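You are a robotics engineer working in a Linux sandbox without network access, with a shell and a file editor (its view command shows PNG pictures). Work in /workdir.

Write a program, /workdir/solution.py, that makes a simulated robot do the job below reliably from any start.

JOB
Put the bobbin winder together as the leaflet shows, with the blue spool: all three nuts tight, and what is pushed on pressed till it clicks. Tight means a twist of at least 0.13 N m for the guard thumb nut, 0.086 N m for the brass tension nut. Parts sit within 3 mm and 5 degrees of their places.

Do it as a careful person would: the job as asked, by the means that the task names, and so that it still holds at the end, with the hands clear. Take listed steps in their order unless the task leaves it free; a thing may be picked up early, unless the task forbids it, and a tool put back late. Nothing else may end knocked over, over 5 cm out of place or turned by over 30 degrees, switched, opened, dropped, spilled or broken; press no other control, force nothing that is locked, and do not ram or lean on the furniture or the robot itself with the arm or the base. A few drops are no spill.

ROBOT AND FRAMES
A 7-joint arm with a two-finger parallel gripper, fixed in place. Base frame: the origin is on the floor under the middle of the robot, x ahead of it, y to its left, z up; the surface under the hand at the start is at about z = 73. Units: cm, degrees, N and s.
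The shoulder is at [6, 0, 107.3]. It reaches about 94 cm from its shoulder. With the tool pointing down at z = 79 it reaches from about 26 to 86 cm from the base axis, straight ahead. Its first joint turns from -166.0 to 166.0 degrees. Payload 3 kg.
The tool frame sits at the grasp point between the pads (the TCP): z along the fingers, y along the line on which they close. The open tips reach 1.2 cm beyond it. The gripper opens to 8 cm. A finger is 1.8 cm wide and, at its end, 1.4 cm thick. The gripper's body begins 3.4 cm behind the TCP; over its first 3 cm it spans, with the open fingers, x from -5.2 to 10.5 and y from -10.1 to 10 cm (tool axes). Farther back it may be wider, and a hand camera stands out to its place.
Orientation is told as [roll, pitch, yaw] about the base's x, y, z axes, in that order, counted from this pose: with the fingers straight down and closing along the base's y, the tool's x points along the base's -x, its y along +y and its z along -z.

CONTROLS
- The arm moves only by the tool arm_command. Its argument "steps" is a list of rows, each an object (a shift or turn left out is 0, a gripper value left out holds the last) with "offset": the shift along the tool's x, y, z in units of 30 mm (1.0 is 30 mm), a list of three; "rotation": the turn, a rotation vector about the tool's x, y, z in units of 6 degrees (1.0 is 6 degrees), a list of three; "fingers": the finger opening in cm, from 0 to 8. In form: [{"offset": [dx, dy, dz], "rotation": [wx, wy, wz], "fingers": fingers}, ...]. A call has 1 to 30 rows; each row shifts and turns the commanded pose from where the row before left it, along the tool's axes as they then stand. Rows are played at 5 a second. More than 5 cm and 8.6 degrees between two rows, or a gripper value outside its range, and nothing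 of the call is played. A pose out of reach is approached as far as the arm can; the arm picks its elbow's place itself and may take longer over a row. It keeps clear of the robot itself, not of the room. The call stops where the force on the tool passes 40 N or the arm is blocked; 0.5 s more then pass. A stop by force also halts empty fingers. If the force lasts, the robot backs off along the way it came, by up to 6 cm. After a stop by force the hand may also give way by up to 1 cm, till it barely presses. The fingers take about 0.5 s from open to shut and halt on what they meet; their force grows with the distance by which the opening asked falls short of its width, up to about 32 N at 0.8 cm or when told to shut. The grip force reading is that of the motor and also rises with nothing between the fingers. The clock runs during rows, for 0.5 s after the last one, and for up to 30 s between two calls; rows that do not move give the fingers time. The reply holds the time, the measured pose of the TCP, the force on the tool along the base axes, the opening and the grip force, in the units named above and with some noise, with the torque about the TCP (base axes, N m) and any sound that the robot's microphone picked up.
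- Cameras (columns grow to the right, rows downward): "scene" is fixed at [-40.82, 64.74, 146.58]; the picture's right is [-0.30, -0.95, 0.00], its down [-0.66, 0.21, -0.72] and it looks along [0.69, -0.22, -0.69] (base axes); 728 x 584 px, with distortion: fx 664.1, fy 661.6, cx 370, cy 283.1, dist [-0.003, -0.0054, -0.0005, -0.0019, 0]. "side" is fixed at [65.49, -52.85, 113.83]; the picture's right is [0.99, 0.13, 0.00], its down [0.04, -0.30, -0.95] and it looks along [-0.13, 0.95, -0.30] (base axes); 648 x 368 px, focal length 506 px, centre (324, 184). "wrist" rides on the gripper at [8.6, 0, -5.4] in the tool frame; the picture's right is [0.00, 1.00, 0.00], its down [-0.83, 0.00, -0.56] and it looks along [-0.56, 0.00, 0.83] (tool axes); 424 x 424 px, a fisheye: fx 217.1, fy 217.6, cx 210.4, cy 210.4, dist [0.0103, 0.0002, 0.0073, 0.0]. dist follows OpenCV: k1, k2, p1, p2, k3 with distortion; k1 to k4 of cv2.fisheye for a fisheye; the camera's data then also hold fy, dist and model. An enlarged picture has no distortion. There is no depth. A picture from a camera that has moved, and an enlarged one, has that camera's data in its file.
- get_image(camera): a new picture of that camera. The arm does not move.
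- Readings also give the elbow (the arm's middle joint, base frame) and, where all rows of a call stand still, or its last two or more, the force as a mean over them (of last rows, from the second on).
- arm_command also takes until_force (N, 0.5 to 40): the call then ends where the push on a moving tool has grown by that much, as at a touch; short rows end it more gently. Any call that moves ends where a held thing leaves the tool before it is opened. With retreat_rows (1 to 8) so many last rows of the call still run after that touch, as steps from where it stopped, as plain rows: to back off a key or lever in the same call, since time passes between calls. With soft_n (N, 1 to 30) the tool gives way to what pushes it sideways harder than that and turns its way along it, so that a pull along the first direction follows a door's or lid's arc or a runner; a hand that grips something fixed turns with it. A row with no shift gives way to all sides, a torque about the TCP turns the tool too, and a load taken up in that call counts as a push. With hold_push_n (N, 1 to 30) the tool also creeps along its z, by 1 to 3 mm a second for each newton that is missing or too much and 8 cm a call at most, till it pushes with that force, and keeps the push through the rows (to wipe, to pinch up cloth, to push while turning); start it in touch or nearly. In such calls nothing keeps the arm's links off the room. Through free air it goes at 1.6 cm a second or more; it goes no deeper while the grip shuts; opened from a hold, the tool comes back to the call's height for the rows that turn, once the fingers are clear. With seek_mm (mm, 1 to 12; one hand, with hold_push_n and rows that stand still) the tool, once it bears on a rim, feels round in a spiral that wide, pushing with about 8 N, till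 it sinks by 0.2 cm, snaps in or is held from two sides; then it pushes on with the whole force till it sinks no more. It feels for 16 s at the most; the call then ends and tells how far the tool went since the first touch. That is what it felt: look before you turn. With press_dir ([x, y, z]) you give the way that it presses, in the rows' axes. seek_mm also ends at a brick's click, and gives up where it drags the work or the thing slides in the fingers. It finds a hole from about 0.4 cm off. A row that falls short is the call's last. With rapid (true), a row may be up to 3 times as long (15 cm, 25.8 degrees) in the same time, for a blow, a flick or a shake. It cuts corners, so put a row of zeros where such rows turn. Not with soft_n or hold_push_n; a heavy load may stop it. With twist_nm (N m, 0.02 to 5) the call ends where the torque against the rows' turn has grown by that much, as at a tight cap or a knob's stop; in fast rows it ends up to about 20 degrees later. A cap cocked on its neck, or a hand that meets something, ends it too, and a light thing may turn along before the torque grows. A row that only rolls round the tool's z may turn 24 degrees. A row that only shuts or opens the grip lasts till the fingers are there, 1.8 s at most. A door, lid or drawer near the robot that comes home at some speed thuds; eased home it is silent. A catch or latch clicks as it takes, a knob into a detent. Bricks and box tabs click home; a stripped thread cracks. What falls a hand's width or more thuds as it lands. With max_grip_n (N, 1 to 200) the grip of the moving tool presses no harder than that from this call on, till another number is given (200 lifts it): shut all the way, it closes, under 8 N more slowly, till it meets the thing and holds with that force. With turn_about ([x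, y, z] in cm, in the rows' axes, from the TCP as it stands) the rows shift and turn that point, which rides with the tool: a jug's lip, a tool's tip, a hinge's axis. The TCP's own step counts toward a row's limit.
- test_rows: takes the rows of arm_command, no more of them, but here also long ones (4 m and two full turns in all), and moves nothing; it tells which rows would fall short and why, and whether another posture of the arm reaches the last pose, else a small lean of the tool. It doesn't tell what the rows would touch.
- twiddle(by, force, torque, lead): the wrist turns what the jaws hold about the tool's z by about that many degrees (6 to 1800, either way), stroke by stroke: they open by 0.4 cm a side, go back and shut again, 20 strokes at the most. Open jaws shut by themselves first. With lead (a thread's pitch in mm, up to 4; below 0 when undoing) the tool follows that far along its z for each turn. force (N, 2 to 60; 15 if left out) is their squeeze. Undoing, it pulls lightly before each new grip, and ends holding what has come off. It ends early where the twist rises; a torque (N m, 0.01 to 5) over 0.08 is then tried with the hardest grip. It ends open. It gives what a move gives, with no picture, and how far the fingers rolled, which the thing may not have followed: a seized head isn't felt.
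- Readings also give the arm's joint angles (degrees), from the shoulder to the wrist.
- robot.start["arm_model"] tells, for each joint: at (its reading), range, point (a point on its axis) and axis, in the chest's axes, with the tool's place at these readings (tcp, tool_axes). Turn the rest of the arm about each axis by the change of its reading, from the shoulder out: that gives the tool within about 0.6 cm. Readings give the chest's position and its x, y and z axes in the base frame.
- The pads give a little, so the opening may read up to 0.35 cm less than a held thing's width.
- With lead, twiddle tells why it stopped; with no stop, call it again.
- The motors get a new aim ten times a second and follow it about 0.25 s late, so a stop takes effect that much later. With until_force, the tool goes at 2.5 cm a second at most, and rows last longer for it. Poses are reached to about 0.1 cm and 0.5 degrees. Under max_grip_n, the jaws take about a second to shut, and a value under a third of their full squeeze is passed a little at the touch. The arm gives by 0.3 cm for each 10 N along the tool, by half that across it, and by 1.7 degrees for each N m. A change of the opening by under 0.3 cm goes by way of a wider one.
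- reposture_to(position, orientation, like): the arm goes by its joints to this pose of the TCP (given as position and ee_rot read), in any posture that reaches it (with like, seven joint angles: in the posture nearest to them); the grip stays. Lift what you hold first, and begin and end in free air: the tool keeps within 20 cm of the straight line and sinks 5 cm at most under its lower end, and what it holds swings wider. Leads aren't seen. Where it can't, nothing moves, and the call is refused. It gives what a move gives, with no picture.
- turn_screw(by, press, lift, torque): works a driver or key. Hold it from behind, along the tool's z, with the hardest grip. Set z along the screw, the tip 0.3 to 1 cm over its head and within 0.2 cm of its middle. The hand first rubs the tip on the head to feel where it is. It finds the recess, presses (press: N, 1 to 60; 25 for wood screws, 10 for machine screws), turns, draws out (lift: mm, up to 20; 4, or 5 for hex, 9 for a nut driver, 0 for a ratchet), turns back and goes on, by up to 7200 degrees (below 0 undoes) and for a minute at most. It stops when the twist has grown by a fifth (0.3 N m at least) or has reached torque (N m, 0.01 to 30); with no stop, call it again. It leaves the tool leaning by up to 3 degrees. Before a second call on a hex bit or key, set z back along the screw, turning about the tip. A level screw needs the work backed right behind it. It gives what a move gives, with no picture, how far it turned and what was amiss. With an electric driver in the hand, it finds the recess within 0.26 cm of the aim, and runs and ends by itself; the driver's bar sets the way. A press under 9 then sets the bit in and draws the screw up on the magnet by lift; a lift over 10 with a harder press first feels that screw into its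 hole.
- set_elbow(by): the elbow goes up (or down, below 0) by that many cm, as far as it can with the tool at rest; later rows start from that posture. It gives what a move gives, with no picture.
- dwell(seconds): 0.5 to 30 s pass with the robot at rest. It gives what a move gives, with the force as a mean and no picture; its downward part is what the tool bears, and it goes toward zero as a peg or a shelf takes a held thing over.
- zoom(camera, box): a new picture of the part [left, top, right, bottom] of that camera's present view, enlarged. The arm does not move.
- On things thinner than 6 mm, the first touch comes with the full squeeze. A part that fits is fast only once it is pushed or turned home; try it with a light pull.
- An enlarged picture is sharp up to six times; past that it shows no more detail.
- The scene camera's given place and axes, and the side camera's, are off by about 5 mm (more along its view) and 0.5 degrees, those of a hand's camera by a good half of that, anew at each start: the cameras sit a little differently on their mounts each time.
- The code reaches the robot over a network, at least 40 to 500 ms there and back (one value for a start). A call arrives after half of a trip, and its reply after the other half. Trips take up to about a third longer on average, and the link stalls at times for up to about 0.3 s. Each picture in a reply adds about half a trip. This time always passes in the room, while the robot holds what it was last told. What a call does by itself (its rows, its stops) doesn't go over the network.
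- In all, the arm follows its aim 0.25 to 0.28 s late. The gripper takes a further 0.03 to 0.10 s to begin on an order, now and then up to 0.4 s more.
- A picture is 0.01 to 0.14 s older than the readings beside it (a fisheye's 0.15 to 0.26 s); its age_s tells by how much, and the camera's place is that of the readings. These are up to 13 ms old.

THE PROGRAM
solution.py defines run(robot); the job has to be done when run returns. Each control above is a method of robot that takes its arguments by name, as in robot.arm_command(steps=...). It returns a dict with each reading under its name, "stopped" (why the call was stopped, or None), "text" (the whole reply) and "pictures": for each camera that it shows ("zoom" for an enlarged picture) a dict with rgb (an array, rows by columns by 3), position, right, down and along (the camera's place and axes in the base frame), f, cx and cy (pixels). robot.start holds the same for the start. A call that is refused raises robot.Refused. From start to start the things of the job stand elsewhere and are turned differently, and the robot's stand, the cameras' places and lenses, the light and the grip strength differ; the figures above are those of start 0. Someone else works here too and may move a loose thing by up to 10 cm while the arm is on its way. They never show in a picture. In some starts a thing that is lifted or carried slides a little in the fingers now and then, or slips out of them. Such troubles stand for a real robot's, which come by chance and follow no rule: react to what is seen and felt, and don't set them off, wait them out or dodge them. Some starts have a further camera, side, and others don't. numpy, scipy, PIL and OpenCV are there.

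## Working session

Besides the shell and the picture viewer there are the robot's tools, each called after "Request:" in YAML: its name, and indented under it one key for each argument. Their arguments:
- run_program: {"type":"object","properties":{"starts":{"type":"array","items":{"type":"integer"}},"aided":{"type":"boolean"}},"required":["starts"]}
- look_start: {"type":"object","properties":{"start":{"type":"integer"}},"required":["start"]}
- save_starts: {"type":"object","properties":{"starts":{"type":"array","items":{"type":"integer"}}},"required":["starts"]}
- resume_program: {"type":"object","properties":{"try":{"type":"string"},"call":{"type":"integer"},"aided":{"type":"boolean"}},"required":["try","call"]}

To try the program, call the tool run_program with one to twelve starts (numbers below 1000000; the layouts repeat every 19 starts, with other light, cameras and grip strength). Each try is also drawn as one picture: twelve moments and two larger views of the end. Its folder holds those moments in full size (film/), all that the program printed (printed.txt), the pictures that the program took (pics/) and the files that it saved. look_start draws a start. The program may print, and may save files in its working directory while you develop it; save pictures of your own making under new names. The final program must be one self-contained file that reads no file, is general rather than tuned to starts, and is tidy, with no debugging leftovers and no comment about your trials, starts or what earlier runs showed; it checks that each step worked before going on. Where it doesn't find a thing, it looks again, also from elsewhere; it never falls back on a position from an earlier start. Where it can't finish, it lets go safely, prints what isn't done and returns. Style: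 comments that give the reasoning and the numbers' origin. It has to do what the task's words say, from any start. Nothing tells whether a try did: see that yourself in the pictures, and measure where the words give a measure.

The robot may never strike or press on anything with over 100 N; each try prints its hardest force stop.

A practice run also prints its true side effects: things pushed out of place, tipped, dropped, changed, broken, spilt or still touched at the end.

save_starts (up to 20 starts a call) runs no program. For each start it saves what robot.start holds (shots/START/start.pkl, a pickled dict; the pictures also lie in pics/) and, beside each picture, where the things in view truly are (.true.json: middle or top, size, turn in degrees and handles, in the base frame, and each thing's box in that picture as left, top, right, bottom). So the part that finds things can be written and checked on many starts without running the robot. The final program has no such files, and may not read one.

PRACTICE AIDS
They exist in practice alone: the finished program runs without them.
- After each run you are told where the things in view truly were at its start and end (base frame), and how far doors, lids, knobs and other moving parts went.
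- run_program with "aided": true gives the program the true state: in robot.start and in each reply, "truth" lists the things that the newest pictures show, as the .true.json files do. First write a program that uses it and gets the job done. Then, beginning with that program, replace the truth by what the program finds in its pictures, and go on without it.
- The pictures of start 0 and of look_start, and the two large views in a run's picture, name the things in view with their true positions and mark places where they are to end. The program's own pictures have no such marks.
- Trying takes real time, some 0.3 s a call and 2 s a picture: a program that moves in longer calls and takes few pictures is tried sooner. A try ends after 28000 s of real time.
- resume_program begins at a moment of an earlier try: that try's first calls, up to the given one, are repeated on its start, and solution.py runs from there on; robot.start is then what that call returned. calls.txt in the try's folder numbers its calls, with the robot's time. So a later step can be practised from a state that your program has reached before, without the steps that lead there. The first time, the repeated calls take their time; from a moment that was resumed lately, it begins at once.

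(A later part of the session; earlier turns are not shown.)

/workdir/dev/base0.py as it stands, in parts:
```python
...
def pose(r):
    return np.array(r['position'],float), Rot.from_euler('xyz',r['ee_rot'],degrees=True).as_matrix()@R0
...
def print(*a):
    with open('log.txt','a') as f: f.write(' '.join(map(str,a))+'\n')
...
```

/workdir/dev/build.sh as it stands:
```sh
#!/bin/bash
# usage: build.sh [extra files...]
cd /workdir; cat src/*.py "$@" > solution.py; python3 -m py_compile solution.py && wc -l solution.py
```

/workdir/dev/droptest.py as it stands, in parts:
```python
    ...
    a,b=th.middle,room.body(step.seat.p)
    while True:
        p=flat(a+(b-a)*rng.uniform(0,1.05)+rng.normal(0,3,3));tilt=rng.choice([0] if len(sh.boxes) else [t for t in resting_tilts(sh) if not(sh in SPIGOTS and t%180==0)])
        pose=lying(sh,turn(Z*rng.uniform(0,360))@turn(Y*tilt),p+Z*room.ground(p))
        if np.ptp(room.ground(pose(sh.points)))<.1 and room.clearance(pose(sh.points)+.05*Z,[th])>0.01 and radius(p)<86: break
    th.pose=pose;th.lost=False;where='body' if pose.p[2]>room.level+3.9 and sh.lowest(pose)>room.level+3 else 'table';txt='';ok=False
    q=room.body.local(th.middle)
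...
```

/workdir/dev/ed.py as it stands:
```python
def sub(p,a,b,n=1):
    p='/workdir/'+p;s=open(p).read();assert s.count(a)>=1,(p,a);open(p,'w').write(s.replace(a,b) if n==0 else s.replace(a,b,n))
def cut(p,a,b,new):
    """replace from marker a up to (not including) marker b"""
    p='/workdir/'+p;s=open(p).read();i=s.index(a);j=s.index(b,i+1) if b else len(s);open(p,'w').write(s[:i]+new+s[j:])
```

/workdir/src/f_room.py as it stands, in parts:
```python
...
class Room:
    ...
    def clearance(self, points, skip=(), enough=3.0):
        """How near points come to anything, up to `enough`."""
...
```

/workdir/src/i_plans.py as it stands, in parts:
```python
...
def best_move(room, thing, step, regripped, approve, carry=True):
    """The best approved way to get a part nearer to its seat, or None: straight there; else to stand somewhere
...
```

```bash
cd /workdir; cat src/j_scout.py src/k_hands.py
```

```text
# ----------------------------------------------------------------------------------------------
# Getting about and looking round.
# ----------------------------------------------------------------------------------------------

CARRY = 8.0         # the fingers and what they hold travel this far over the table, above any loose part
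# Rounds over the table: the TCP's radius, height and lean, and the radius and half size of each picture.
# All are higher than the leaflet, which isn't known yet on the first round.
ROUNDS = [(58, 106, -15, [(46, 17), (75, 19)]), (66, 106, -28, [(52, 16), (78, 18)]), (50, 104, -10, [(40, 16), (68, 20)])]


class Scout:
    """Keeps the picture of the room up to date, and takes the hand through it."""

    def __init__(self, robot):
        self.arm, self.room = Arm(robot), Room()
        self.held = None                # a thing whose pose counts from the tool's
        # The scene camera is aimed at the work, which tells where to start looking.
        scene = camera_pose(robot.start['pictures']['scene'])
        self.facing = azimuth(scene.p + scene.axis * (TABLE - scene.p[2]) / scene.axis[2])
        self.rounds = 0

    def bulk(self):
        """Points on all that moves with the tool, in its frame, with the fingers at any opening."""
        load = [self.held.pose(self.held.shape.corners)] if self.held else []
        return np.vstack([HAND, finger_skin(8.0), finger_skin(2.0), *load])

    def route(self, goal):
        """The legs of a way straight up, round the robot and straight down, no higher than needed; None if
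        there is none. The arm lags by 0.25 s, so two still rows keep it from cutting a corner."""
        start, bulk, room = self.arm.aim, self.bulk(), self.room

        def free(pose):
            points = pose(bulk)
            return points[:, 2].min() > room.level + CARRY and room.clearance(points, enough=2.0) >= 1.5

        def lifted(pose, height, widest):
            inward = max(0.0, radius(pose.p) - widest) * heading(azimuth(pose.p))
            return pose.shifted(Z * max(0.0, height - pose.p[2]) - inward)

        for widest, height in itertools.product((np.inf, 60.0), room.level + np.arange(CARRY + 1.5, 40, 2.5)):
            up, over = lifted(start, height, widest), lifted(goal, height, widest)
            across = arc(up, over)
            if all(within_reach(pose, -0.2) for pose in across) and all(map(free, [up, *across][::-1])):
                return straight(start, up) + [up] * 2, across + [over] * 2, straight(over, goal)
        return None

    def go(self, goal, fingers=None, rest=3):
        """Takes the hand to a pose. The fingers change their opening once they are up in free air."""
        legs = self.route(goal)
        if legs is None:
            raise Stuck('there is no free way for the hand')
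        up, across, down = legs
        stopped = self.arm.follow(up + across + down, fingers, rest, len(up))
        if stopped or norm(self.arm.tool.p - goal.p) > 1.0:
            raise Stuck(f'the hand did not arrive ({stopped})')
        self.arm.raise_elbow()

    def look(self, point, half, skip=()):
        view = self.arm.look(point, half)
        view.blockers = self.room.solids(skip)
        if self.held and self.held not in skip:
            view.blockers.append((self.held.shape, self.arm.tool * self.held.pose))
        return view

    def face(self, point, distance, twist=0.0, lean=0.0, off_axis=0.0, skip=()):
        """Takes the camera to where it sees a point, as near to the wished stance as the room allows."""
        changes = sorted(itertools.product((0, 25, -25, 55, -55, 90, -90, 135, 180), (0, 12, -12, 25, -25), (1, 1.3)),
                         key=lambda c: abs(c[0]) / 25 + abs(c[1]) / 12 + 5 * (c[2] - 1))
        bulk, around = self.bulk(), point + np.array([X, -X, Y, -Y]) * 0.8
        for blind in (False, True):
            for more_twist, more_lean, farther in changes:
                pose = self.arm.viewpoint(point, azimuth(point) + twist + more_twist, lean + more_lean,
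                                          distance * farther, off_axis)
                eye = (pose * self.arm.lens.mount).p
                hidden = any(shape.hides(at.local(around), at.local(eye)).any() for shape, at in self.room.solids(skip))
                if (within_reach(pose, 1.5) and easy_twist(pose) and (blind or not hidden) and pose(bulk)[:, 2].min() > self.room.level + 12
                        and self.room.clearance(pose(bulk)) > 2.0 and self.route(pose)):
                    return self.go(pose, None if self.held else 8.0, rest=4)
        raise NoRoom('there is no room to look')

    def sweep(self):
        """Overlapping pictures of the whole table, from other places each time."""
        r, z, lean, tiles = ROUNDS[self.rounds % len(ROUNDS)]
        directions = self.facing + np.arange(-64, 65, 16) + (0, 6, -6, 3)[self.rounds % 4]
        self.rounds += 1
        if abs(wrap(azimuth(self.arm.tool.p) - directions[-1])) < abs(wrap(azimuth(self.arm.tool.p) - directions[0])):
            directions = directions[::-1]
        views = []
        for direction in directions:
            self.go(hand_pose(flat(SHOULDER) + r * heading(direction) + z * Z, direction, lean), 8.0)
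            views += [self.look(flat(SHOULDER) + at * heading(direction) + self.room.level * Z, half) for at, half in tiles]
        return views

    def survey(self):
        """Finds the furniture and the body, calibrates the camera on the body, then finds the parts."""
        room = self.room
        for _ in ROUNDS:
            room.leaflet, room.boards = None, []
            views = self.sweep()
            self.arm.lens.wood = table_tint(views)
            if find_furniture(room, views, self.facing):
                room.body = find_body(room, views, room.table.p, 60)
                if room.body is not None:
                    break
        else:
            raise Stuck('the table with the winder is not to be seen')
        self.calibrate()
        fit_furniture(room, views, 0.4)
        self.identify(views, room.table.p, 66)

    def calibrate(self):
        """Looks at the body from all round. The camera's given place is off by more than a pin's play."""
        room, views = self.room, []
        for twist, lean, distance, off_axis in ((-90, 0, 25, 0), (0, -25, 27, 10), (0, 25, 30, 0), (0, 0, 27, 15),
                                                (90, 0, 25, 0), (180, 0, 25, 0)):
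            self.face(room.body.p + Z, distance, twist, lean, off_axis, skip=[BODY])
            views += [self.look(room.body((x, 0, 1)), 6.5, [BODY]) for x in (-5, 5)]
        rough = calibrate(views, BODY, room.body, [0.6, 0.5, 0.5, 0.4, 0.3, 0.3, 0.2])
        room.body = calibrate(views, BODY_TOP, rough, [0.2, 0.1, 0.1, 0.05, 0.05])
        room.level = room.body.p[2] - BODY_HEIGHT
        log('CAL', room.body.p, room.body.yaw, agreement(views, BODY_TOP, room.body), self.arm.lens.error.p, turn_vector(self.arm.lens.error.R))

    def identify(self, views, middle, half):
        """Has a close look at each patch in the views that nothing accounts for, and shares out the
        lost things among them."""
        room = self.room
        evidence = [Evidence(view, room) for view in views]
        lost = [thing for thing in room.loose if thing.lost]
        kinds = list(dict.fromkeys(thing.kind for thing in lost))
        finds, visited = [], []
        for _ in range(3):      # parts that touch make one patch, so what is left of it gets another look
            patches = [patch for patch in seeds(evidence, room, middle, half)
                       if all(norm(patch[0] - spot) > 1.2 for spot in visited)]
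            while patches:
                spot, extent = patches.pop(int(np.argmin([norm(p[0] - self.arm.tool.p) for p in patches])))
                visited.append(spot)
                with contextlib.suppress(NoRoom):
                    self.face(spot, 22.0)
                TAG[0] = 'seed'
                close = Evidence(self.look(spot, np.clip(extent + 2.0, 3.5, 9.0)), room)
                for results in finds:
                    kind = max(results, key=lambda kind: results[kind][0])
                    close.cover(kind.shape, results[kind][1])
                results = recognise([close, *evidence], room, kinds, spot)
                log('SEED', spot, round(extent, 1), [(k.name, round(float(m), 2), int(p.tilt)) for k, (m, p) in sorted(results.items(), key=lambda r: -r[1][0])[:3]])
                if results and max(mark for mark, _ in results.values()) > LIKELY:
                    finds.append(results)
                    kind = max(results, key=lambda kind: results[kind][0])
                    for item in evidence:
                        item.cover(kind.shape, results[kind][1])
        marks = np.array([[results.get(thing.kind, (0.0,))[0] for results in finds] for thing in lost])
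        for row, column in zip(*linear_sum_assignment(marks.reshape(len(lost), -1), maximize=True)):
            thing = lost[row]
            if marks[row, column] > LIKELY:
                thing.pose, thing.lost = finds[column][thing.kind][1], False

    def review(self, views, middle, half):
        """Gives up the known things that are gone from the views, and looks for the lost ones in them."""
        for thing in self.room.loose:
            if not thing.lost and norm(flat(thing.middle - middle)) < half:
                evidence = [Evidence(view, self.room, [thing]) for view in views if view.inside(view.project(thing.middle))]
                mark = likeness(evidence, thing.kind, thing.pose)
                thing.lost = mark is not None and mark < 0.15
                log('REVIEW', thing.kind.name, mark)
        self.identify(views, middle, half)

    def find(self, kind):
        """The nearest loose part of a kind. If all are lost, it looks where one last was, then on and behind
        the winder, then everywhere."""
        room = self.room
        things = [thing for thing in room.loose if thing.kind is kind]
        looks = [(flat(thing.middle) + Z * room.level, 15.0, ((0, 0), (100, -20))) for thing in things if thing.pose is not None]
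        looks += [(room.body.p, 22.0, ((-80, -10), (45, -25), (170, -10)))] + [(None, 0, ())] * len(ROUNDS)
        for spot, half, stances in looks:
            if not all(thing.lost for thing in things):
                break
            TAG[0] = 'find'
            if spot is None:
                self.review(self.sweep(), room.table.p, 66)
                continue
            views = []
            for twist, lean in stances:
                with contextlib.suppress(NoRoom):
                    self.face(spot, 34.0, twist, lean, skip=[BODY, *room.mounted])
                    views.append(self.look(spot, half))
            self.review(views, spot, 1.2 * half)
        found = [thing for thing in things if not thing.lost]
        if not found:
            raise Missing(f'the {kind.name} is nowhere to be seen')
        return min(found, key=lambda thing: norm(thing.middle - room.body.p))

    def see_body(self, point):
        """Checks that the body still stands where it did, by a picture round a point on it."""
        room, winder = self.room, self.room.winder()
        parts = [BODY, *room.mounted]
        TAG[0] = 'body'
        view = self.look(point, 9.0, parts)
        pose = fit([view], winder, room.body, RESTING, 0.25)
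        mark, count = agreement([view], winder, pose)
        log('BODY', pose.p - room.body.p, pose.yaw - room.body.yaw, mark, count)
        if count < 150:
            return
        if mark > 0.35:
            room.body = pose
            return
        for twists in ((0, 100), (-60, 170)):
            views = []
            for twist in twists:
                self.face(room.body.p, 38.0, twist, skip=parts)
                views.append(self.look(room.body.p, 22.0, parts))
            pose = find_body(room, views, room.body.p, 30)
            if pose is not None:
                room.body = pose
                raise Stuck('the winder has been moved')
        raise Stuck('the winder is not to be seen')


# ----------------------------------------------------------------------------------------------
# Taking parts, and putting them down or in.
# ----------------------------------------------------------------------------------------------

SEEN = 0.45         # the agreement of a part that is where it is thought to be; bare wood gives about 0.15
GIVE = 0.03         # how far the arm gives for each newton along the tool, as the task says


def best_fit(views, shape, starts, freedom, reach):
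    """(agreement with the newest view, pose) of the best fit from several starts; the first wins a near tie."""
    fits = [fit(views, shape, start, freedom, reach) for start in starts]
    marks = [agreement(views, shape, pose)[0] for pose in fits]
    best = fits[int(np.argmax(np.array(marks) + 0.03 * (np.arange(len(marks)) == 0)))]
    return agreement(views[-1:], shape, best)[0], best


class Hands(Scout):

    def ease(self, goal, step=1.0, force=6.0, **options):
        """A careful straight move through what should be free air."""
        stopped = self.arm.line(goal, step, until_force=force, **options)
        if stopped and norm(self.arm.tool.p - goal.p) > 0.35 or self.dropped():
            raise Stuck(f'the hand did not get through ({stopped})')

    def dropped(self):
        return self.held is not None and self.arm.gap < 0.15

    def let_go(self, pushing=0.0):
        """Opens the fingers; the thing is loose from then on. Of a hard push all but 6 N is taken off
        first, so that the fingers don't spring down; taking off more might pull a snap out again."""
        arm, thing = self.arm, self.held
        thing.pose, self.held = arm.tool * thing.pose, None
        self.room.loose.append(thing)
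        if pushing > 7.0:
            arm.line(arm.aim.shifted(Z * GIVE * (pushing - 6.0)))
        arm.follow([], max(arm.gap + 0.2, thing.width) + RELEASE, rest=2)

    def measure(self, thing, views):
        """Fits a loose part anew. One that stands flat has a known height, which sharpens the rest."""
        room, kind, pose = self.room, thing.kind, thing.pose
        footing = min([room.ground(pose.p), *(perch.p[2] for perch in room.perches(kind) if norm(perch.p - pose.p) < 0.5)],
                      key=lambda z: abs(z - pose.p[2]))
        freedom = SETTLING if pose.tilt > 45 and at_rest(kind.shape, pose) else LEANING
        if pose.tilt < 2.5 and abs(footing - pose.p[2]) < 0.2:
            pose, freedom = standing(flat(pose.p) + Z * footing, pose.yaw), RESTING
            del views[:-1]
        mark, pose = best_fit(views, kind.shape, spins(kind, pose), freedom, 0.3)
        log('MEASURE', kind.name, desc(pose), 'moved', pose.p - thing.pose.p, mark)
        if mark < SEEN:
            del views[:-1]
            mark, pose = recognise([Evidence(views[0], room, [thing])], room, [kind], thing.middle).get(kind, (0.0, None))
            log('RECOGNISE', mark, pose and desc(pose))
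            if mark < LIKELY:
                thing.lost = True
                raise Stuck(f'the {kind.name} is not where it was')
        thing.pose = pose

    def pick(self, thing, move):
        """Comes down on a part in two stages, looking at each, since it may have been moved meanwhile."""
        arm, room, grip, views = self.arm, self.room, move.grip, []
        thing.pose = move.pose
        _, tool, opening = take(room, thing, grip)
        self.go(tool.shifted(Z * 10), opening, rest=4)
        for next_height, rest in ((4.5, 4), (1.5, 1)):
            TAG[0] = 'pick'
            views.append(self.look(thing.middle, thing.shape.size + 1.0, [thing]))
            self.measure(thing, views)
            taken = take(room, thing, grip)
            if taken is None or norm(taken[1].p - tool.p) > 1.5 or norm(turn_vector(taken[1].R @ tool.R.T)) > 15:
                raise Stuck(f'the {thing.kind.name} lies otherwise than it seemed to')
            _, tool, opening = taken
            arm.line(tool.shifted(Z * (arm.aim.p[2] - tool.p[2])), fingers=opening)
            self.ease(tool.shifted(Z * next_height), 1.5, rest=rest)
        self.ease(tool, 0.5, rest=1)
        if pad_cover(thing, grip, tool) < 0.36:     # a thin part on the ground: feel for the ground
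            if arm.line(tool.shifted(-Z * 0.35), 0.05, until_force=2.0):
                arm.line(arm.aim.shifted(Z * 0.08))
        before = arm.tool
        arm.follow([], 0.0, rest=2)
        width = bare_grip(thing, grip)[1]
        log('GRIP', thing.kind.name, arm.gap, width, arm.reading['grip_force'], 'miss', before.p - tool.p, arm.tool.p - before.p)
        # The pads give by up to 0.35 cm, and a skewed part turns between them.
        if not (0.15 if grip.skew else max(0.15, width - 0.55)) < arm.gap < width + 0.3:
            arm.follow([], opening, rest=2)
            thing.lost = True
            raise Stuck(f'the fingers missed the {thing.kind.name}')
        thing.pose, thing.width = gripped(thing, grip, before), width
        room.loose.remove(thing)
        self.held = thing
        self.ease(arm.aim.shifted(Z * 3.0), force=15.0)

    def see_hold(self):
        """Measures how the part sits in the fingers. It may have slid along itself or swung between the pads."""
        arm, thing = self.arm, self.held
        shape, prior = thing.shape, arm.tool * thing.pose
        TAG[0] = 'hold'
        view = self.look(prior(shape.middle), shape.size + 0.6, [thing])
        line, pivot = arm.tool.R[:, 1], prior(Z * thing.kind.pivot)
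        starts = spins(thing.kind, prior)
        starts += [prior.shifted(-Z * by) for by in (0.3, 0.6, 1.0, -0.3)]
        starts += [prior.turned(line * by, pivot) for by in (-20, -10, 10, 20)]
        mark, pose = best_fit([view], shape, starts, FREE, 0.2)
        hold = arm.tool.inverse() * pose
        log('HOLD', thing.kind.name, hold(shape.middle) - thing.pose(shape.middle), turn_vector(swing(thing.pose.axis, hold.axis)), mark)
        if mark < SEEN:
            raise Stuck(f'the {thing.kind.name} is not in the fingers as it should be')
        # One picture tells distance and tilt only about as well as they were known before.
        middle, ray = pose(shape.middle), unit(pose(shape.middle) - view.camera.p)
        farther, tipped = (middle - prior(shape.middle)) @ ray, turn_vector(swing(prior.axis, pose.axis))
        if abs(farther) < 0.3 and norm(tipped) < 4.0:
            pose = pose.turned(-tipped / 2, middle).shifted(-ray * farther / 2)
        thing.pose = arm.tool.inverse() * pose

    def placing(self, place, above):
        """The yaw of the best way to put the held part at a place that the arm reaches `above` it too."""
        for yaw, tool in placings(self.room, self.held, self.held.pose, place):
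            legs = self.route(tool.shifted(Z * above))
            if legs and self.arm.reaches([*sum(legs, []), tool]):
                return yaw
        raise Stuck(f'the {self.held.kind.name} cannot be brought to its place as it is held')

    def tool_for(self, place, yaw):
        return place.turned(self.held, yaw) * self.held.pose.inverse()

    def line_up(self, place):
        """Brings the held part to just over its pin or hole. Both are measured from one stance, so what
        is left of the camera's error cancels. Returns the part's pose when home."""
        arm, room, thing = self.arm, self.room, self.held
        # The camera looks past the part's edge at about 50 degrees.
        low = place.depth + 1.0 + 0.8 * min(thing.shape.radius, 2.5)
        high = max(low, room.ceiling + 1.5 - thing.shape.lowest(place.pose))
        yaw = self.placing(place, high)
        self.go(self.tool_for(place, yaw).shifted(Z * high), rest=4)
        shape, guide = place.guide
        if shape is not SOCKET:
            before = room.body
            self.see_body(place.pose.p)
            place.pose, guide = (room.body * before.inverse() * pose for pose in (place.pose, guide))
        self.ease(self.tool_for(place, yaw).shifted(Z * low), 1.5, rest=4)

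        TAG[0] = 'guide'
        view = self.look(place.pose(Z * (place.depth - 0.5)), 7.0 if thing.kind.symmetry == 1 else 2.5, [BODY])
        view.blockers = [blocker for blocker in view.blockers if blocker[0] is not shape]
        seen = fit([view], shape, guide, (0.3, 0.3, 1e-4, 1e-3, 1e-3, 1e-3), 0.4 if shape is SOCKET else 0.15)
        mark, count = agreement([view], shape, seen)
        log('GUIDE', seen.p - guide.p, mark, count)
        if count >= 20 and mark > 0.3:
            place.pose = place.pose.shifted(seen.p - guide.p)
        place.guide = shape, guide
        self.see_hold()
        # The part's turn about itself is only known now, and a swung part needs the hand elsewhere.
        tools = dict(placings(room, thing, thing.pose, place))
        yaw = min(tools, key=lambda yaw: norm(turn_vector(tools[yaw].R @ arm.tool.R.T)), default=None)
        if yaw is None or norm(turn_vector(tools[yaw].R @ arm.tool.R.T)) > 25:
            raise Stuck(f'the {thing.kind.name} sits otherwise in the fingers than it should')
        home = place.turned(thing, yaw)
        arm.line(tools[yaw].shifted(home.axis * low))
        for above in (1.0, 0.4, 0.3, 0.2):      # each move scatters anew, so a poor one is made again
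            goal = tools[yaw].shifted(home.axis * (place.depth + above))
            self.ease(goal, rest=2)
            if above < 1.0 and norm(flat(arm.tool.p - goal.p)) < 0.08:
                break
        log('MISS', (arm.tool * thing.pose).p - home(Z * (place.depth + 0.3)))
        return home

    def height(self, home):
        """How far the held part is from home, by the arm's readings."""
        return home.local((self.arm.tool * self.held.pose).p)[2]

    def push(self, home, force, rows=8, **options):
        self.arm.follow([], rest=rows, hold_push_n=force, press_dir=(-home.axis @ self.arm.tool.R).round(4).tolist(), **options)
        log('PUSH', force, self.held and self.height(home))
        if self.dropped():
            raise Stuck(f'the {self.held.kind.name} slipped out')

    def enter(self, home, depth, end):
        """Slides the held part down to `end` above home, giving way sideways so that the chamfer guides it.
        Says whether it is past the chamfer, which is 0.25 cm long at most."""
        arm = self.arm

        def slide():
            goal = arm.aim.shifted(home.axis * (end - self.height(home)))
            arm.line(goal, 0.1 if depth < 2 else 0.2, until_force=3.0, soft_n=2.0)
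            log('SLIDE', self.height(home))
            return self.height(home) < depth - 0.3

        if slide():
            return True
        self.push(home, 4.0, soft_n=2.0)
        if self.height(home) > depth - 0.3:
            self.push(home, 4.0, 2, seek_mm=3.0)
        return self.height(home) < depth - 0.3 and (self.height(home) < end + 1.0 or slide())

    def thread(self, place, end):
        """Gets the held part onto its pin or into its hole; returns its pose when home."""
        for tries_left in (2, 1, 0):
            try:
                home = self.line_up(place)
                if self.enter(home, place.depth, end):
                    return home
                self.ease(self.arm.aim.shifted(Z * 2.0), force=15.0)
                raise Stuck(f'the {self.held.kind.name} does not go in')
            except Stuck as why:
                log('THREAD', why)
                if not tries_left or self.dropped():
                    raise

    def set_down(self, place, rough):
        """Puts the held part where the hand can take it anew."""
        arm, thing = self.arm, self.held
        if place.depth:     # let go above the ridge that would snap it in
            home = self.thread(place, 0.45)
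            self.let_go()
            thing.pose = Pose(home(Z * 0.1), swing(thing.pose.axis, Z) @ thing.pose.R)
        else:
            yaw = self.placing(place, 3.0)
            self.go(self.tool_for(place, yaw).shifted(Z * 3.0), rest=4)
            if not rough:
                with contextlib.suppress(Stuck):
                    self.see_hold()
            self.lower(self.tool_for(place, yaw))
            if not rough:
                thing.pose = standing(flat(thing.pose.p) + Z * place.pose.p[2], thing.pose.yaw)
        self.ease(arm.aim.shifted(Z * 4.0), 1.5)

    def lower(self, tool):
        """Goes down to where the held part should touch the ground, on till it does, and lets go."""
        arm, thing = self.arm, self.held
        arm.line(tool.shifted(Z * (arm.aim.p[2] - tool.p[2])))
        if not arm.line(tool.shifted(Z * 0.5), 0.5, until_force=2.5):
            arm.line(tool.shifted(-Z * 1.0), 0.1, until_force=2.5)
        self.let_go()
        thing.lost = False

    def put_aside(self):
        """Frees the hand of a part that could not be fitted, on the nearest open spot."""
        arm, room, thing = self.arm, self.room, self.held
        with supposing(thing, arm.tool * thing.pose):
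            places = nearer_rests(room, thing)
        for place in places:
            with contextlib.suppress(Stuck):
                self.set_down(place, True)
            if self.held is None or self.dropped():
                break
        if self.held:
            self.let_go()
        thing.lost = True
```

```bash
cd /workdir; cat src/l_job.py
```

```text
# ----------------------------------------------------------------------------------------------
# The job.
# ----------------------------------------------------------------------------------------------

PITCH = 0.1         # the nuts' lead: they sink 0.62 cm in 6.2 turns
ATTEMPTS = 14       # for each step, counting the times that a part is set down for a better grip


class Fitter(Hands):

    def press(self, home):
        """Pushes harder and harder till the part clicks; the snaps take 3 to 14 N. Returns the last push."""
        last = 0.0
        for force in (4.0, 7.0, 10.0, 13.0, 16.0, 20.0):
            for _ in range(4):
                if self.arm.clicked:
                    return last
                before, last = self.height(home), force
                self.push(home, force, soft_n=2.0)
                if before - self.height(home) < 0.12:
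                    break
        return last

    def free_twists(self, nut, home):
        """The ends of the widest turn that the hand has room for over a nut."""
        hand = np.vstack([HAND, finger_skin(nut.kind.width + RELEASE) - 0.3 * Z])
        twists = np.arange(-100, 191, 10)
        free = [self.room.clearance(self.over(nut, home, twist, 0.0)(hand), [nut], 0.5) > 0.25 for twist in twists]
        runs = [[twist for twist, _ in run] for room, run in itertools.groupby(zip(twists, free), lambda t: t[1]) if room]
        widest = max(runs, key=len, default=[0])
        if widest[-1] - widest[0] < 80:
            raise Stuck('there is no room to turn the nut')
        return widest[0], widest[-1]

    @staticmethod
    def over(nut, home, twist, height):
        return hand_pose(home(Z * (height + nut.kind.tips + TIP)), azimuth(home.p) + twist)

    def screw(self, nut, home, torque):
        """Runs a nut down stroke by stroke, with the hand centred on the stud, and tightens it."""
        arm, (last, first) = self.arm, self.free_twists(nut, home)
        height = max(0.0, home.local(nut.pose.p)[2] - 0.1)

        def twist():
            return wrap(arm.tool.yaw - 180 - azimuth(home.p), (first + last) / 2)

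        def regrip():
            arm.follow([], nut.kind.width + RELEASE, rest=1)
            arm.line(self.over(nut, home, twist(), height))
            arm.roll(twist() - first)
            self.ease(self.over(nut, home, first, height), rest=1)
            arm.follow([], 0.0, rest=1)
            if abs(arm.gap - nut.kind.width) > 0.55:
                raise Stuck('the nut is not on its stud')

        turned = 0.0
        while turned < 10 * 360:
            regrip()
            stopped = arm.roll(first - last, twist_nm=0.05)
            log('STROKE', turned, twist(), height, arm.reading['wrist_torque'], stopped)
            turned += max(first - twist(), 30.0)
            height = max(0.0, height - PITCH * (first - twist()) / 360)
            if stopped and twist() - last < 80:
                regrip()
            if stopped and self.tighten(torque):
                break
        else:
            raise Stuck('the nut does not get tight')
        arm.follow([], nut.kind.width + RELEASE, rest=2)

    def tighten(self, torque):
        """Turns on in steps of 5 degrees, each worth about 0.04 N m, till the wrist has felt well over the
        torque asked for. One reading scatters by 0.04 N m, so means are taken. Weak fingers slip before
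        that, and then the hardest that they turned counts. Says False if the nut still runs free."""
        felt, hardest = [], 0.0
        while len(felt) < (16 if hardest > 0.05 else 10) and hardest < torque + 0.07:
            self.arm.roll(5.0)
            felt.append(self.arm.reading['wrist_torque'][2])
            hardest = max(hardest, sum(felt[-3:]) / 3)
        log('TIGHTEN', felt)
        return hardest >= torque + 0.07 or np.convolve(felt, np.ones(5) / 5).max() > torque + 0.02

    def see_seat(self, thing, step, home):
        """How far a part that was let go stands above its seat. Raises Stuck if it isn't on its pin at all."""
        shape = thing.shape
        TAG[0] = 'seat'
        view = self.look(home(shape.middle), shape.size + 1.2, [thing])
        starts = [home.shifted(home.axis * height) for height in np.arange(0, step.depth + step.short + 0.2, 0.3)]
        mark, pose = best_fit([view], shape, starts, (0.03, 0.03, 1.0, 1e-3, 1e-3, 20.0), 0.2)
        log('SEAT', thing.kind.name, home.local(pose.p), wrap(pose.yaw - home.yaw), mark)
        thing.pose, thing.lost = pose, mark < SEEN
        if thing.lost:
            raise Stuck(f'the {thing.kind.name} is not on its pin')
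        return home.local(pose.p)[2]

    def see_closely(self, thing, height, half, starts, freedom):
        """Measures a part on the winder from two sides, by pictures round the point at a height on its axis."""
        point, views = thing.pose(Z * height), []
        for twist in (0, 90):
            self.face(point, 18.0, twist, skip=[thing])
            TAG[0] = 'close'
            views.append(self.look(point, half, [thing]))
        mark, thing.pose = best_fit(views, thing.shape, starts, freedom, 0.2)
        log('NOTE close', desc(thing.pose), mark)

    def square(self, post, home, tool):
        """Turns the post in its hole till its eye faces as the leaflet shows. `tool` is where it was let go."""
        arm = self.arm
        for tries_left in (3, 2, 1, 0):
            self.see_closely(post, 3.3, 2.5, [post.pose.turned(Z * by) for by in (0, -6, 6)], (0.1, 0.1, 0.1, 1e-3, 1e-3, 20.0))
            wrong = wrap(post.pose.yaw - self.room.body.yaw, 0.0, 180.0)
            log('NOTE post off by', wrong)
            if abs(wrong) < 2.0 or not tries_left:
                return
            self.go(tool.shifted(Z * 4.5), post.width + 1.6)
            self.ease(tool, rest=1)
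            arm.follow([], 0.0, rest=1)
            arm.line(arm.aim.turned(-Z * wrong, home.p), twist_nm=0.2, rest=2)
            self.push(home, 4.0, 4, soft_n=2.0)
            arm.follow([], post.width + RELEASE, rest=2)
            self.ease(tool.shifted(Z * 4.5), 1.5)
            post.pose = post.pose.turned(-Z * wrong)

    def mount(self, step):
        arm, thing = self.arm, self.held
        arm.clicked = False
        home = self.thread(seat(self.room, step), 0.0 if step.short else -0.3)
        if not step.clicks and (step.torque or self.height(home) > 0.25):
            self.push(home, 4.0, soft_n=2.0)
        self.let_go(self.press(home) if step.clicks else 0.0)
        if step.torque:
            self.screw(thing, home, step.torque)
        tool, home = arm.aim, home * Pose(-Z * step.short)
        self.ease(tool.shifted(Z * 4.5), 1.5, rest=4)
        if abs(self.see_seat(thing, step, home)) > 0.2:
            raise Stuck(f'the {thing.kind.name} is not down on its seat')
        if thing.shape is POST:
            self.square(thing, home, tool)
        if thing.shape is SPOOL_PIN:    # three parts go over its tip, 9 cm up, so its lean matters
            self.see_closely(thing, 4.7, 5.0, [thing.pose], (0.3, 0.3, 0.1, 3.0, 3.0, 1e-3))
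        if step.clicks and not arm.clicked:
            raise Stuck(f'the {thing.kind.name} did not click')
        self.room.fix(thing, step)

    def within_range(self, move):
        """Whether the robot itself finds the poses of a move."""
        legs = self.route(move.tool.shifted(Z * 10))
        onward = arc(move.tool.shifted(Z * 10), move.there.shifted(Z * 8))
        return legs is not None and self.arm.reaches([*sum(legs, []), move.tool]) and \
            self.arm.reaches([*sum(legs, [])[3::4], *onward[3::4], move.there])

    def seated(self, thing, step):
        """Whether a part that left the fingers early has slid home by itself."""
        home = self.room.body * step.seat
        tilt = min(thing.pose.tilt, 180 - thing.pose.tilt) if thing.kind.reversible else thing.pose.tilt
        return (norm(thing.middle - home(thing.shape.middle)) < 0.2 and tilt < 3.0
                and (thing.kind.symmetry != 1 or abs(wrap(thing.pose.yaw - home.yaw)) < 3.0))

    def do(self, step):
        regripped = False
        for attempts_left in range(ATTEMPTS)[::-1]:
            try:
                thing = self.find(step.kind)
                if not step.clicks and not step.torque and self.seated(thing, step):
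                    return self.room.fix(thing, step)
                move = best_move(self.room, thing, step, regripped, self.within_range)
                if move is None:
                    thing.lost = True       # so that it is looked at afresh
                    raise Stuck(f'there is no way to take the {step.kind.name} as it lies')
                log('MOVE', step.kind.name, desc(move.pose), 'r', radius(move.pose.p), move.grip.way.band, tuple(move.grip)[1:], move.place and desc(move.place.pose))
                self.pick(thing, move)
                if move.place is None:
                    return self.mount(step)
                self.set_down(move.place, move.grip.rough)
                regripped, thing.lost = True, move.grip.rough
            except Stuck as why:
                log('STUCK', why)
                self.recover()
                if isinstance(why, Missing) or not attempts_left:
                    raise
        raise Stuck(f'the {step.kind.name} never came to lie so that it could be fitted')

    def recover(self):
        """Leaves the hand empty and off the work after an attempt that failed."""
        arm, thing = self.arm, self.held
        arm.follow([], rest=3)
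        if self.dropped():
            self.let_go()
            thing.lost = True
        elif thing:
            self.put_aside()
        elif arm.reading['grip_force'] > 5.0:
            arm.follow([], arm.gap + 1.0, rest=2)

    def park(self):
        """Takes the hand up and back from the table."""
        direction = azimuth(self.arm.tool.p)
        self.go(hand_pose(flat(SHOULDER) + 50 * heading(direction) + Z * (self.room.level + 32), direction), 8.0)


def run(robot):
    fitter, done = Fitter(robot), 0
    try:
        fitter.survey()
        for step in STEPS:
            save_state(fitter, done)
            fitter.do(step)
            done += 1
        print('The bobbin winder is put together.')
    except Stuck as why:
        print(f'Stopped because {why}. Not fitted: ' + ', '.join(step.kind.name for step in STEPS[done:]) + '.')
    with contextlib.suppress(Stuck):
        fitter.park()
```

```bash
cd /workdir; dev/build.sh dev/hooks.py; cat dev/data.py | head -30; cat dev/lib.py | head -30; python3 - <<'E'
exec(open('dev/ed.py').read())
sub('dev/droptest.py','room.clearance(pose(sh.points)+.05*Z,[th])>0.01','room.clearance(pose(sh.corners)+.05*Z,[th])>0.01')
sub('dev/droptest.py','    while True:\n','    for _ in range(300):\n')
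sub('dev/droptest.py',"    th.pose=pose;th.lost=False;where","    else: print('nosample',step.kind.name);continue\n    th.pose=pose;th.lost=False;where")
E
export OMP_NUM_THREADS=1; (timeout 200 python3 -u dev/droptest.py 1 40 v > /tmp/d1.txt 2>&1 &); timeout 200 python3 -u dev/droptest.py 2 120 > /tmp/d2.txt 2>&1; cat /tmp/d1.txt /tmp/d2.txt
```

```text
2403 solution.py
import json,glob,pickle,os
exec(open('/workdir/dev/lib.py').read())
def survey_dir(s): return f'{13 if s<10 else 14:03d}_start{s}'
def truth(s):
    out={}
    for f in sorted(glob.glob(f'/workdir/shots/{s}/pics/*.true.json')):
        d=json.load(open(f))
        for t in (d if isinstance(d,list) else d.get('things',d)):
            key=(t['name'],tuple(np.round(t.get('middle',t.get('top',[0,0,0])),0)))
            out[key]=t
    return list(out.values())
def ortho(views,z,x0,x1,y0,y1,k=8):
    xs,ys=np.meshgrid(np.arange(x0,x1,1/k),np.arange(y1,y0,-1/k))
    P=np.stack([xs,ys,np.full_like(xs,z)],-1)
    best=np.zeros(xs.shape);img=np.zeros(xs.shape+(3,),np.uint8)
    for v in views:
        uv=v.project(P).astype(np.float32);q=v.camera.local(P)
        w=v.inside(uv)*(q[...,2]>1)/(1+np.linalg.norm(uv-np.array(v.rgb.shape[1::-1])/2,axis=-1)/100)
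        im=cv2.remap(v.rgb,uv,None,cv2.INTER_LINEAR)
        m=w>best;img[m]=im[m];best[m]=w[m]
    return img
NAMES={'drive wheel':'drive wheel','motor pulley':'motor pulley','wheel guard':'wheel guard','guard thumb nut':'thumb nut','thread guide post':'guide post','speed knob':'speed knob','empty bobbin':'bobbin','tension disc':'tension disc','tension spring':'spring','brass tension nut':'brass nut','spool pin':'spool pin','felt pad':'felt pad','tall blue spool':'blue spool','spool cap':'spool cap','bobbin winder body':'body'}
def truth(s):
    out={}
    for f in sorted(glob.glob(f'/workdir/shots/{s%19}/pics/*.true.json')):
        for t in json.load(open(f))['things']: out[(t['name'],tuple(t['centre']))]=dict(t,kind=NAMES.get(t['name'],t['name']))
    return list(out.values())
import glob,pickle,sys,os
for _f in sorted(glob.glob('/workdir/src/*.py')): exec(compile(open(_f).read(),_f,'exec'))
sys.path.insert(0,'/workdir/dev')
from mont import mont
def tool_of(r): return Pose(r['position'],Rotation.from_euler('xyz',r['ee_rot'],degrees=True).as_matrix()@TOOL_DOWN)
def old_views(run,start):
    st=pickle.load(open(f'/workdir/shots/{start}/start.pkl','rb'))
    lens=Lens(st['pictures']['wrist'],tool_of(st))
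    S=pickle.load(open(f'/workdir/runs/{run}/shots.pkl','rb'))
    return {s['name']:View(s,lens,8.0) for s in S if s['name']!='fish'},lens,S[0].get('truth')
def draw(view,items,k=2,crop=None):
    im=cv2.resize(view.rgb,None,fx=k,fy=k,interpolation=cv2.INTER_CUBIC)
    for shape,pose in items:
        _,uv,n=view.outline(shape,pose)
        for u in uv: cv2.circle(im,(int(round(((u[0]+.5)*k-.5)*4)),int(round(((u[1]+.5)*k-.5)*4))),3,(0,255,0),-1,cv2.LINE_AA,2)
    if crop is not None:
        c=(view.project(crop[0])*k).astype(int);h=int(crop[1]*view.scale(crop[0])*k)
        im=cv2.copyMakeBorder(im,h,h,h,h,cv2.BORDER_CONSTANT);c=np.clip(c,0,im.shape[0]-2*h-1)
        im=cv2.resize(im[c[1]:c[1]+2*h,c[0]:c[0]+2*h],(crop[2],crop[2]),interpolation=cv2.INTER_AREA)
    return im
np.set_printoptions(precision=3,suppress=True,linewidth=160)
def load_view(f,lens=None):
    d=pickle.load(open(f,'rb'));d['rgb']=cv2.imdecode(d['rgb'],1)
    if lens is None:
        lens=Lens.__new__(Lens);lens.given=Pose(*d['given']);lens.error=Pose(*d['error']);lens.wood=d.get('wood',np.zeros(2,np.float32))
    v=View(d,lens,d['gap']);v.d=d;v.tag=d['tag'];v.n=int(os.path.basename(f)[:4]);return v
def load_run(run):
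    fs=sorted(glob.glob(f'/workdir/runs/{run}/v/*.pkl'));lens=load_view(fs[-1]).lens
    return [load_view(f,lens) for f in fs],lens
```

```bash
cd /workdir; export OMP_NUM_THREADS=1; timeout 60 python3 -X faulthandler -c "
import faulthandler,sys;faulthandler.dump_traceback_later(20,exit=True)
sys.argv=['x','1','10','v'];exec(open('dev/droptest.py').read())" 2>&1 | head -30; head -20 dev/plantest.py
```

```text
Timeout (0:00:20)!
Thread 0x00007f10c46ee780 (most recent call first):
  File "/workdir/src/b_shapes.py", line 103 in distance
  File "/workdir/src/f_room.py", line 132 in clearance
  File "/workdir/src/i_plans.py", line 52 in take
  File "/workdir/src/i_plans.py", line 101 in <lambda>
  File "/workdir/src/i_plans.py", line 80 in cheapest_first
  File "/workdir/src/i_plans.py", line 261 in first
  File "/workdir/src/i_plans.py", line 287 in best_move
  File "/workdir/src/i_plans.py", line 255 in leads_on
  File "/workdir/src/i_plans.py", line 271 in <genexpr>
  File "/workdir/src/i_plans.py", line 270 in first
  File "/workdir/src/i_plans.py", line 292 in best_move
  File "<string>", line 25 in <module>
  File "<string>", line 3 in <module>
exec(open('/workdir/dev/rooms.py').read())
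import time
for s in map(int,sys.argv[1:]):
    room=load_room('rooms',str(s));out=[];t0=time.time()
    for step in STEPS:
        th=next((t for t in room.loose if t.kind is step.kind and not t.lost),None);txt=''
        for n in range(4):
            if th is None: break
            plan=best_move(room,th,step,n>0,lambda m:True)
            if plan is None: txt+=' NOPLAN r%.0f tilt%.0f'%(radius(th.middle),th.pose.tilt);break
            th.pose,g,tool,place,there=plan;rough=g.rough;_,_,op=take(room,th,g)
            if abs(g.lean)>15 and not(th.shape is FELT and abs(g.lean)==35) or place or not(easy_twist(tool) and easy_twist(there)) or g.shift or g.skew or op<th.kind.width+1.2:
                txt+=' [r%.0f t%.0f L%d%s%s%s%s]'%(radius(th.middle),th.pose.tilt,g.lean,' sh%.1f'%g.shift if g.shift else '',(' sk%d'%g.skew if g.skew else '')+(' short' if g.short else ''),' narrow' if op<th.kind.width+1.2 else '',(' ->rest t%.0f'%place.pose.tilt if place else '')+('' if easy_twist(tool) and easy_twist(there) else ' TW %d %d'%(posture(tool)[1],posture(there)[1])))
            if place is None: break
            th.pose=there*tool.inverse()*th.pose if rough else standing(place.pose.p*(1,1,0)+Z*(place.pose.p[2] if place.pose.tilt<1 else room.ground(place.pose.p)),(there*gripped(th,g,tool)).yaw)
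        if txt: out.append(step.kind.name+txt)
        if th: room.loose.remove(th)
        m=Thing(step.kind,step.seat);room.mounted.append(m)
    print(s,'%.0fs'%(time.time()-t0),'seats r<=%.0f'%max(radius(room.body(st.seat.p)) for st in STEPS),'; '.join(out),flush=True)
```

```bash
cd /workdir; python3 - <<'E'
exec(open('dev/ed.py').read())
sub('dev/droptest.py',"        plan=best_move(room,th,step,n>0,lambda m:True)\n","""        signal.alarm(25)
        try: plan=best_move(room,th,step,n>0,lambda m:True)
        except TimeoutError: txt+=' TIMEOUT';plan=None
        signal.alarm(0)
""")
sub('dev/droptest.py',"import time\n","import time,signal\ndef _h(*a): raise TimeoutError\nsignal.signal(signal.SIGALRM,_h)\n")
E
export OMP_NUM_THREADS=1; (timeout 400 python3 -u dev/droptest.py 1 60 v > /tmp/d1.txt 2>&1 &); timeout 400 python3 -u dev/droptest.py 2 120 > /tmp/d2.txt 2>&1; cat /tmp/d1.txt /tmp/d2.txt
```

```text
8 8 tension disc body [-4.  -0.7  0.1]  TIMEOUT NOPLAN r60 tilt180 25s
8 4 thumb nut body [ 3.9 -4.7  1.1]  [t90 RL0 sk-40 ->t90] [t90 RL15 ->t28] [t0 L0] 3s
8 12 spool pin table [ -1.8 -17.8  -3.5]  [t95 RL0 ->t95] [t95 L62 ->t0] [t0 L0] 1s
9 4 thumb nut table [ 2.3 -9.2 -3.5]  [t180 RL-45 ->t98] [t90 RL-25 ->t28] [t0 L0] 8s
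8 9 tension disc table [  0.4 -10.1  -4.1]  TIMEOUT NOPLAN r58 tilt0 25s
9 1 motor pulley body [ 5.1 -1.5  1. ]  [t90 L-53 ->t0] [t0 L0] 1s
5 13 felt pad table [-15.1  -1.6  -4. ]  [t0 L0] 0s
16 12 spool pin body [-9.7 -0.3  0.7]  [t95 RL0 ->t95] [t95 L-62 ->t0] [t0 L0] 1s
1 12 spool pin table [-3.9 16.1 -3.5]  [t95 RL0 ->t95] [t95 L62 ->t0] [t0 L0] 1s
2 4 thumb nut table [-18.7  -7.7  -3.5]  [t180 RL25 ->t105] [t90 RL-15 ->t56] [t0 L-15] 5s
2 1 motor pulley table [ 5.6  9.1 -3.2]  [t90 RL15 sk40 short ->t90] [t90 RL25 ->t24] [t0 L0] 7s
10 5 guide post table [-2.3 24.3 -2.8]  [t90 L62 ->t0] [t0 L0] 0s
3 5 guide post table [ 1.3 10.4 -3.6]  [t90 L45 ->t0] [t0 L0] 0s
13 12 spool pin table [-21.5  -2.   -2.7]  [t95 RL0 sk20 ->t95] [t95 L62 ->t0] [t0 L0] 1s
15 11 brass nut table [-19.1  -2.4  -2.7]  [t180 RL25 ->t101] [t90 RL0 ->t58] [t0 L0] 5s
3 10 spring table [-13.2  -9.4  -3.5]  [t0 L0] 0s
0 0 drive wheel table [29.4 -2.4 -2.1]  [t129 RL-25 ->t62] [t0 L0] 1s
8 7 bobbin table [-25.9  11.7  -3.6]  NOPLAN r82 tilt180 1s
4 12 spool pin table [-26.8   0.8  -2.7]  [t95 RL0 sk-20 ->t95] [t95 L62 ->t0] [t0 L0] 1s
0 15 spool cap table [ 6.8 11.7 -3.4]  [t180 RL-15 ->t126] [t122 RL-25 ->t58] [t0 L0] 9s
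5 0 drive wheel table [  8.2 -13.2  -2.3]  [t0 L0] 0s
5 15 spool cap body [-3.9  2.1  0.8]  [t180 RL25 ->t126] [t122 RL-15 ->t122] [t122 RL15 ->t58] [t0 L-15] 33s
0 10 spring table [-52.2   3.3  -3.5]  [t90 RL25 ->t18] [t0 L0] 1s
12 1 motor pulley table [-7.5 13.6 -3.6]  [t0 L0] 0s
8 2 wheel guard table [-4.2 19.2 -2.5]  [t0 L0] 0s
2 14 blue spool table [-16.6 -51.3  -1.6]  [t0 L0] 0s
10 3 thumb nut table [ -0.7 -12.   -3.5]  [t0 L0] 0s
6 13 felt pad table [-25.6  -4.8  -3.2]  [t0 L0] 0s
9 5 guide post table [  7.4 -16.9  -3.6]  [t90 RL-15 sk-40 short ->t90] [t90 L-62 ->t0] [t0 L0] 1s
9 1 motor pulley body [ 3.7 -2.8  0.6]  [t0 L0] 0s
4 7 bobbin table [10.7 12.5 -3.7]  [t0 L0] 0s
6 1 motor pulley table [ 14.2 -11.2  -3.2]  [t90 RL-35 ->t24] [t0 L0] 1s
5 15 spool cap body [-5.9  4.6  1.1]  [t122 RL-15 ->t122] [t122 RL15 ->t58] [t0 L0] 16s
8 11 brass nut table [-2.6 -8.4 -3.5]  [t0 L0] 1s
13 3 thumb nut table [27.1  4.1 -3.1]  [t90 RL-25 ->t28] [t0 L0] 0s
18 10 spring table [ 14.9 -13.8  -3.5]  [t90 RL25 ->t18] [t0 L0] 1s
7 13 felt pad table [-8.  38.1 -3.2]  [t0 L0] 0s
13 7 bobbin table [  2.9 -13.1  -2.9]  [t90 RL15 ->t27] [t0 L0] 1s
18 6 speed knob table [17.3  4.9 -3.3]  [t180 RL25 ->t102] [t93 RL15 ->t23] [t0 L0] 4s
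16 2 wheel guard table [25.8  9.6 -2.5]  [t0 L0] 0s
1 10 spring table [-7.4 11.8 -3.5]  [t0 L0] 0s
5 8 tension disc table [-5.4 -8.7 -4.1]  TIMEOUT NOPLAN r53 tilt0 25s
8 2 wheel guard table [-13.8  41.2  -3.3]  [t0 L0] 0s
2 1 motor pulley table [ 6.3 26.5 -2.4]  [t90 L-53 ->t0] [t0 L0] 1s
18 3 thumb nut table [-2.  10.2 -3.1]  [t90 RL-15 ->t56] [t0 L0] 1s
15 13 felt pad table [-22.9   0.8  -3.2]  [t0 L0] 0s
15 3 thumb nut table [28.2 -4.4 -2.3]  [t90 RL15 ->t28] [t0 L0] 1s
17 12 spool pin body [-3.7  0.1  0.7]  [t95 RL0 ->t95] [t95 L62 ->t0] [t0 L0] 1s
5 14 blue spool table [-26.1  15.   -1.6]  [t0 L15] 0s
12 3 thumb nut table [-27.5   2.6  -2.3]  [t90 L-53 ->t0] [t0 L0] 1s
3 14 blue spool table [ -3.4 -40.1  -1.6]  [t0 L0] 0s
17 9 tension disc table [-23.9 -11.2  -3.3]  TIMEOUT NOPLAN r65 tilt0 25s
11 4 thumb nut body [2.8 2.1 2.5]  [t0 L0] 0s
1 13 felt pad table [-3.5 10.  -4. ]  [t0 L0] 0s
10 8 tension disc table [  6.  -18.9  -4.1]  TIMEOUT NOPLAN r50 tilt180 25s
14 13 felt pad table [-26.5  -9.8  -3.2]  [t0 L0] 0s
4 3 thumb nut body [6.1 2.8 2.5]  [t180 RL35 ->t98] [t90 RL0 ->t56] [t0 L0] 6s
17 8 tension disc table [-15.1 -15.7  -4.1]  TIMEOUT NOPLAN r58 tilt0 25s
16 1 motor pulley body [ 5.1 -0.2  0.6]  [t0 L0] 0s
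5 3 thumb nut table [25.5  6.  -2.8]  [t180 RL35 ->t98] [t90 RL15 ->t28] [t0 L0] 4s
{'body': 1, 'table': 6} {'body': 11, 'table': 49}
1 9 tension disc table [-9.6 31.6 -3.3]  TIMEOUT NOPLAN r57 tilt180 25s
18 3 thumb nut table [-0.7 16.4 -3.6]  [t180 RL-25 ->t180] [t180 RL-45 ->t98] [t90 RL15 ->t28] [t0 L0] 14s
0 8 tension disc body [-10.2  -3.8   0.1]  TIMEOUT NOPLAN r56 tilt180 25s
15 7 bobbin table [ 9.8 12.1 -3. ]  NOPLAN r78 tilt90 3s
11 6 speed knob table [ 7.7 -8.1 -2.9]  NOPLAN r79 tilt93 2s
11 9 tension disc table [ 9.6 13.9 -4.1]  NOPLAN r59 tilt180 3s
13 9 tension disc body [-7.8  0.8  0.1]  TIMEOUT NOPLAN r62 tilt180 25s
5 8 tension disc table [-14.2  -7.3  -4.1]  TIMEOUT NOPLAN r60 tilt180 25s
8 15 spool cap table [ -1.4 -11.7  -3.4]  [t180 RL-25 ->t126] [t122 RL-15 ->t122] [t122 RL15 ->t58] [t0 L0] 16s
16 15 spool cap table [-14.5   4.9  -3.4]  [t180 RL-45 ->t126] [t122 RL0 ->t122] [t122 RL15 ->t58] [t0 L0] 23s
6 9 tension disc table [-22.5 -15.2  -3.3]  TIMEOUT NOPLAN r55 tilt0 25s
1 8 tension disc table [-6.7 13.5 -4.1]  TIMEOUT NOPLAN r50 tilt180 25s
5 8 tension disc table [-14.2 -11.2  -4.1]  TIMEOUT NOPLAN r57 tilt180 25s
{'table': 8, 'body': 2} {'table': 86, 'body': 34}
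```

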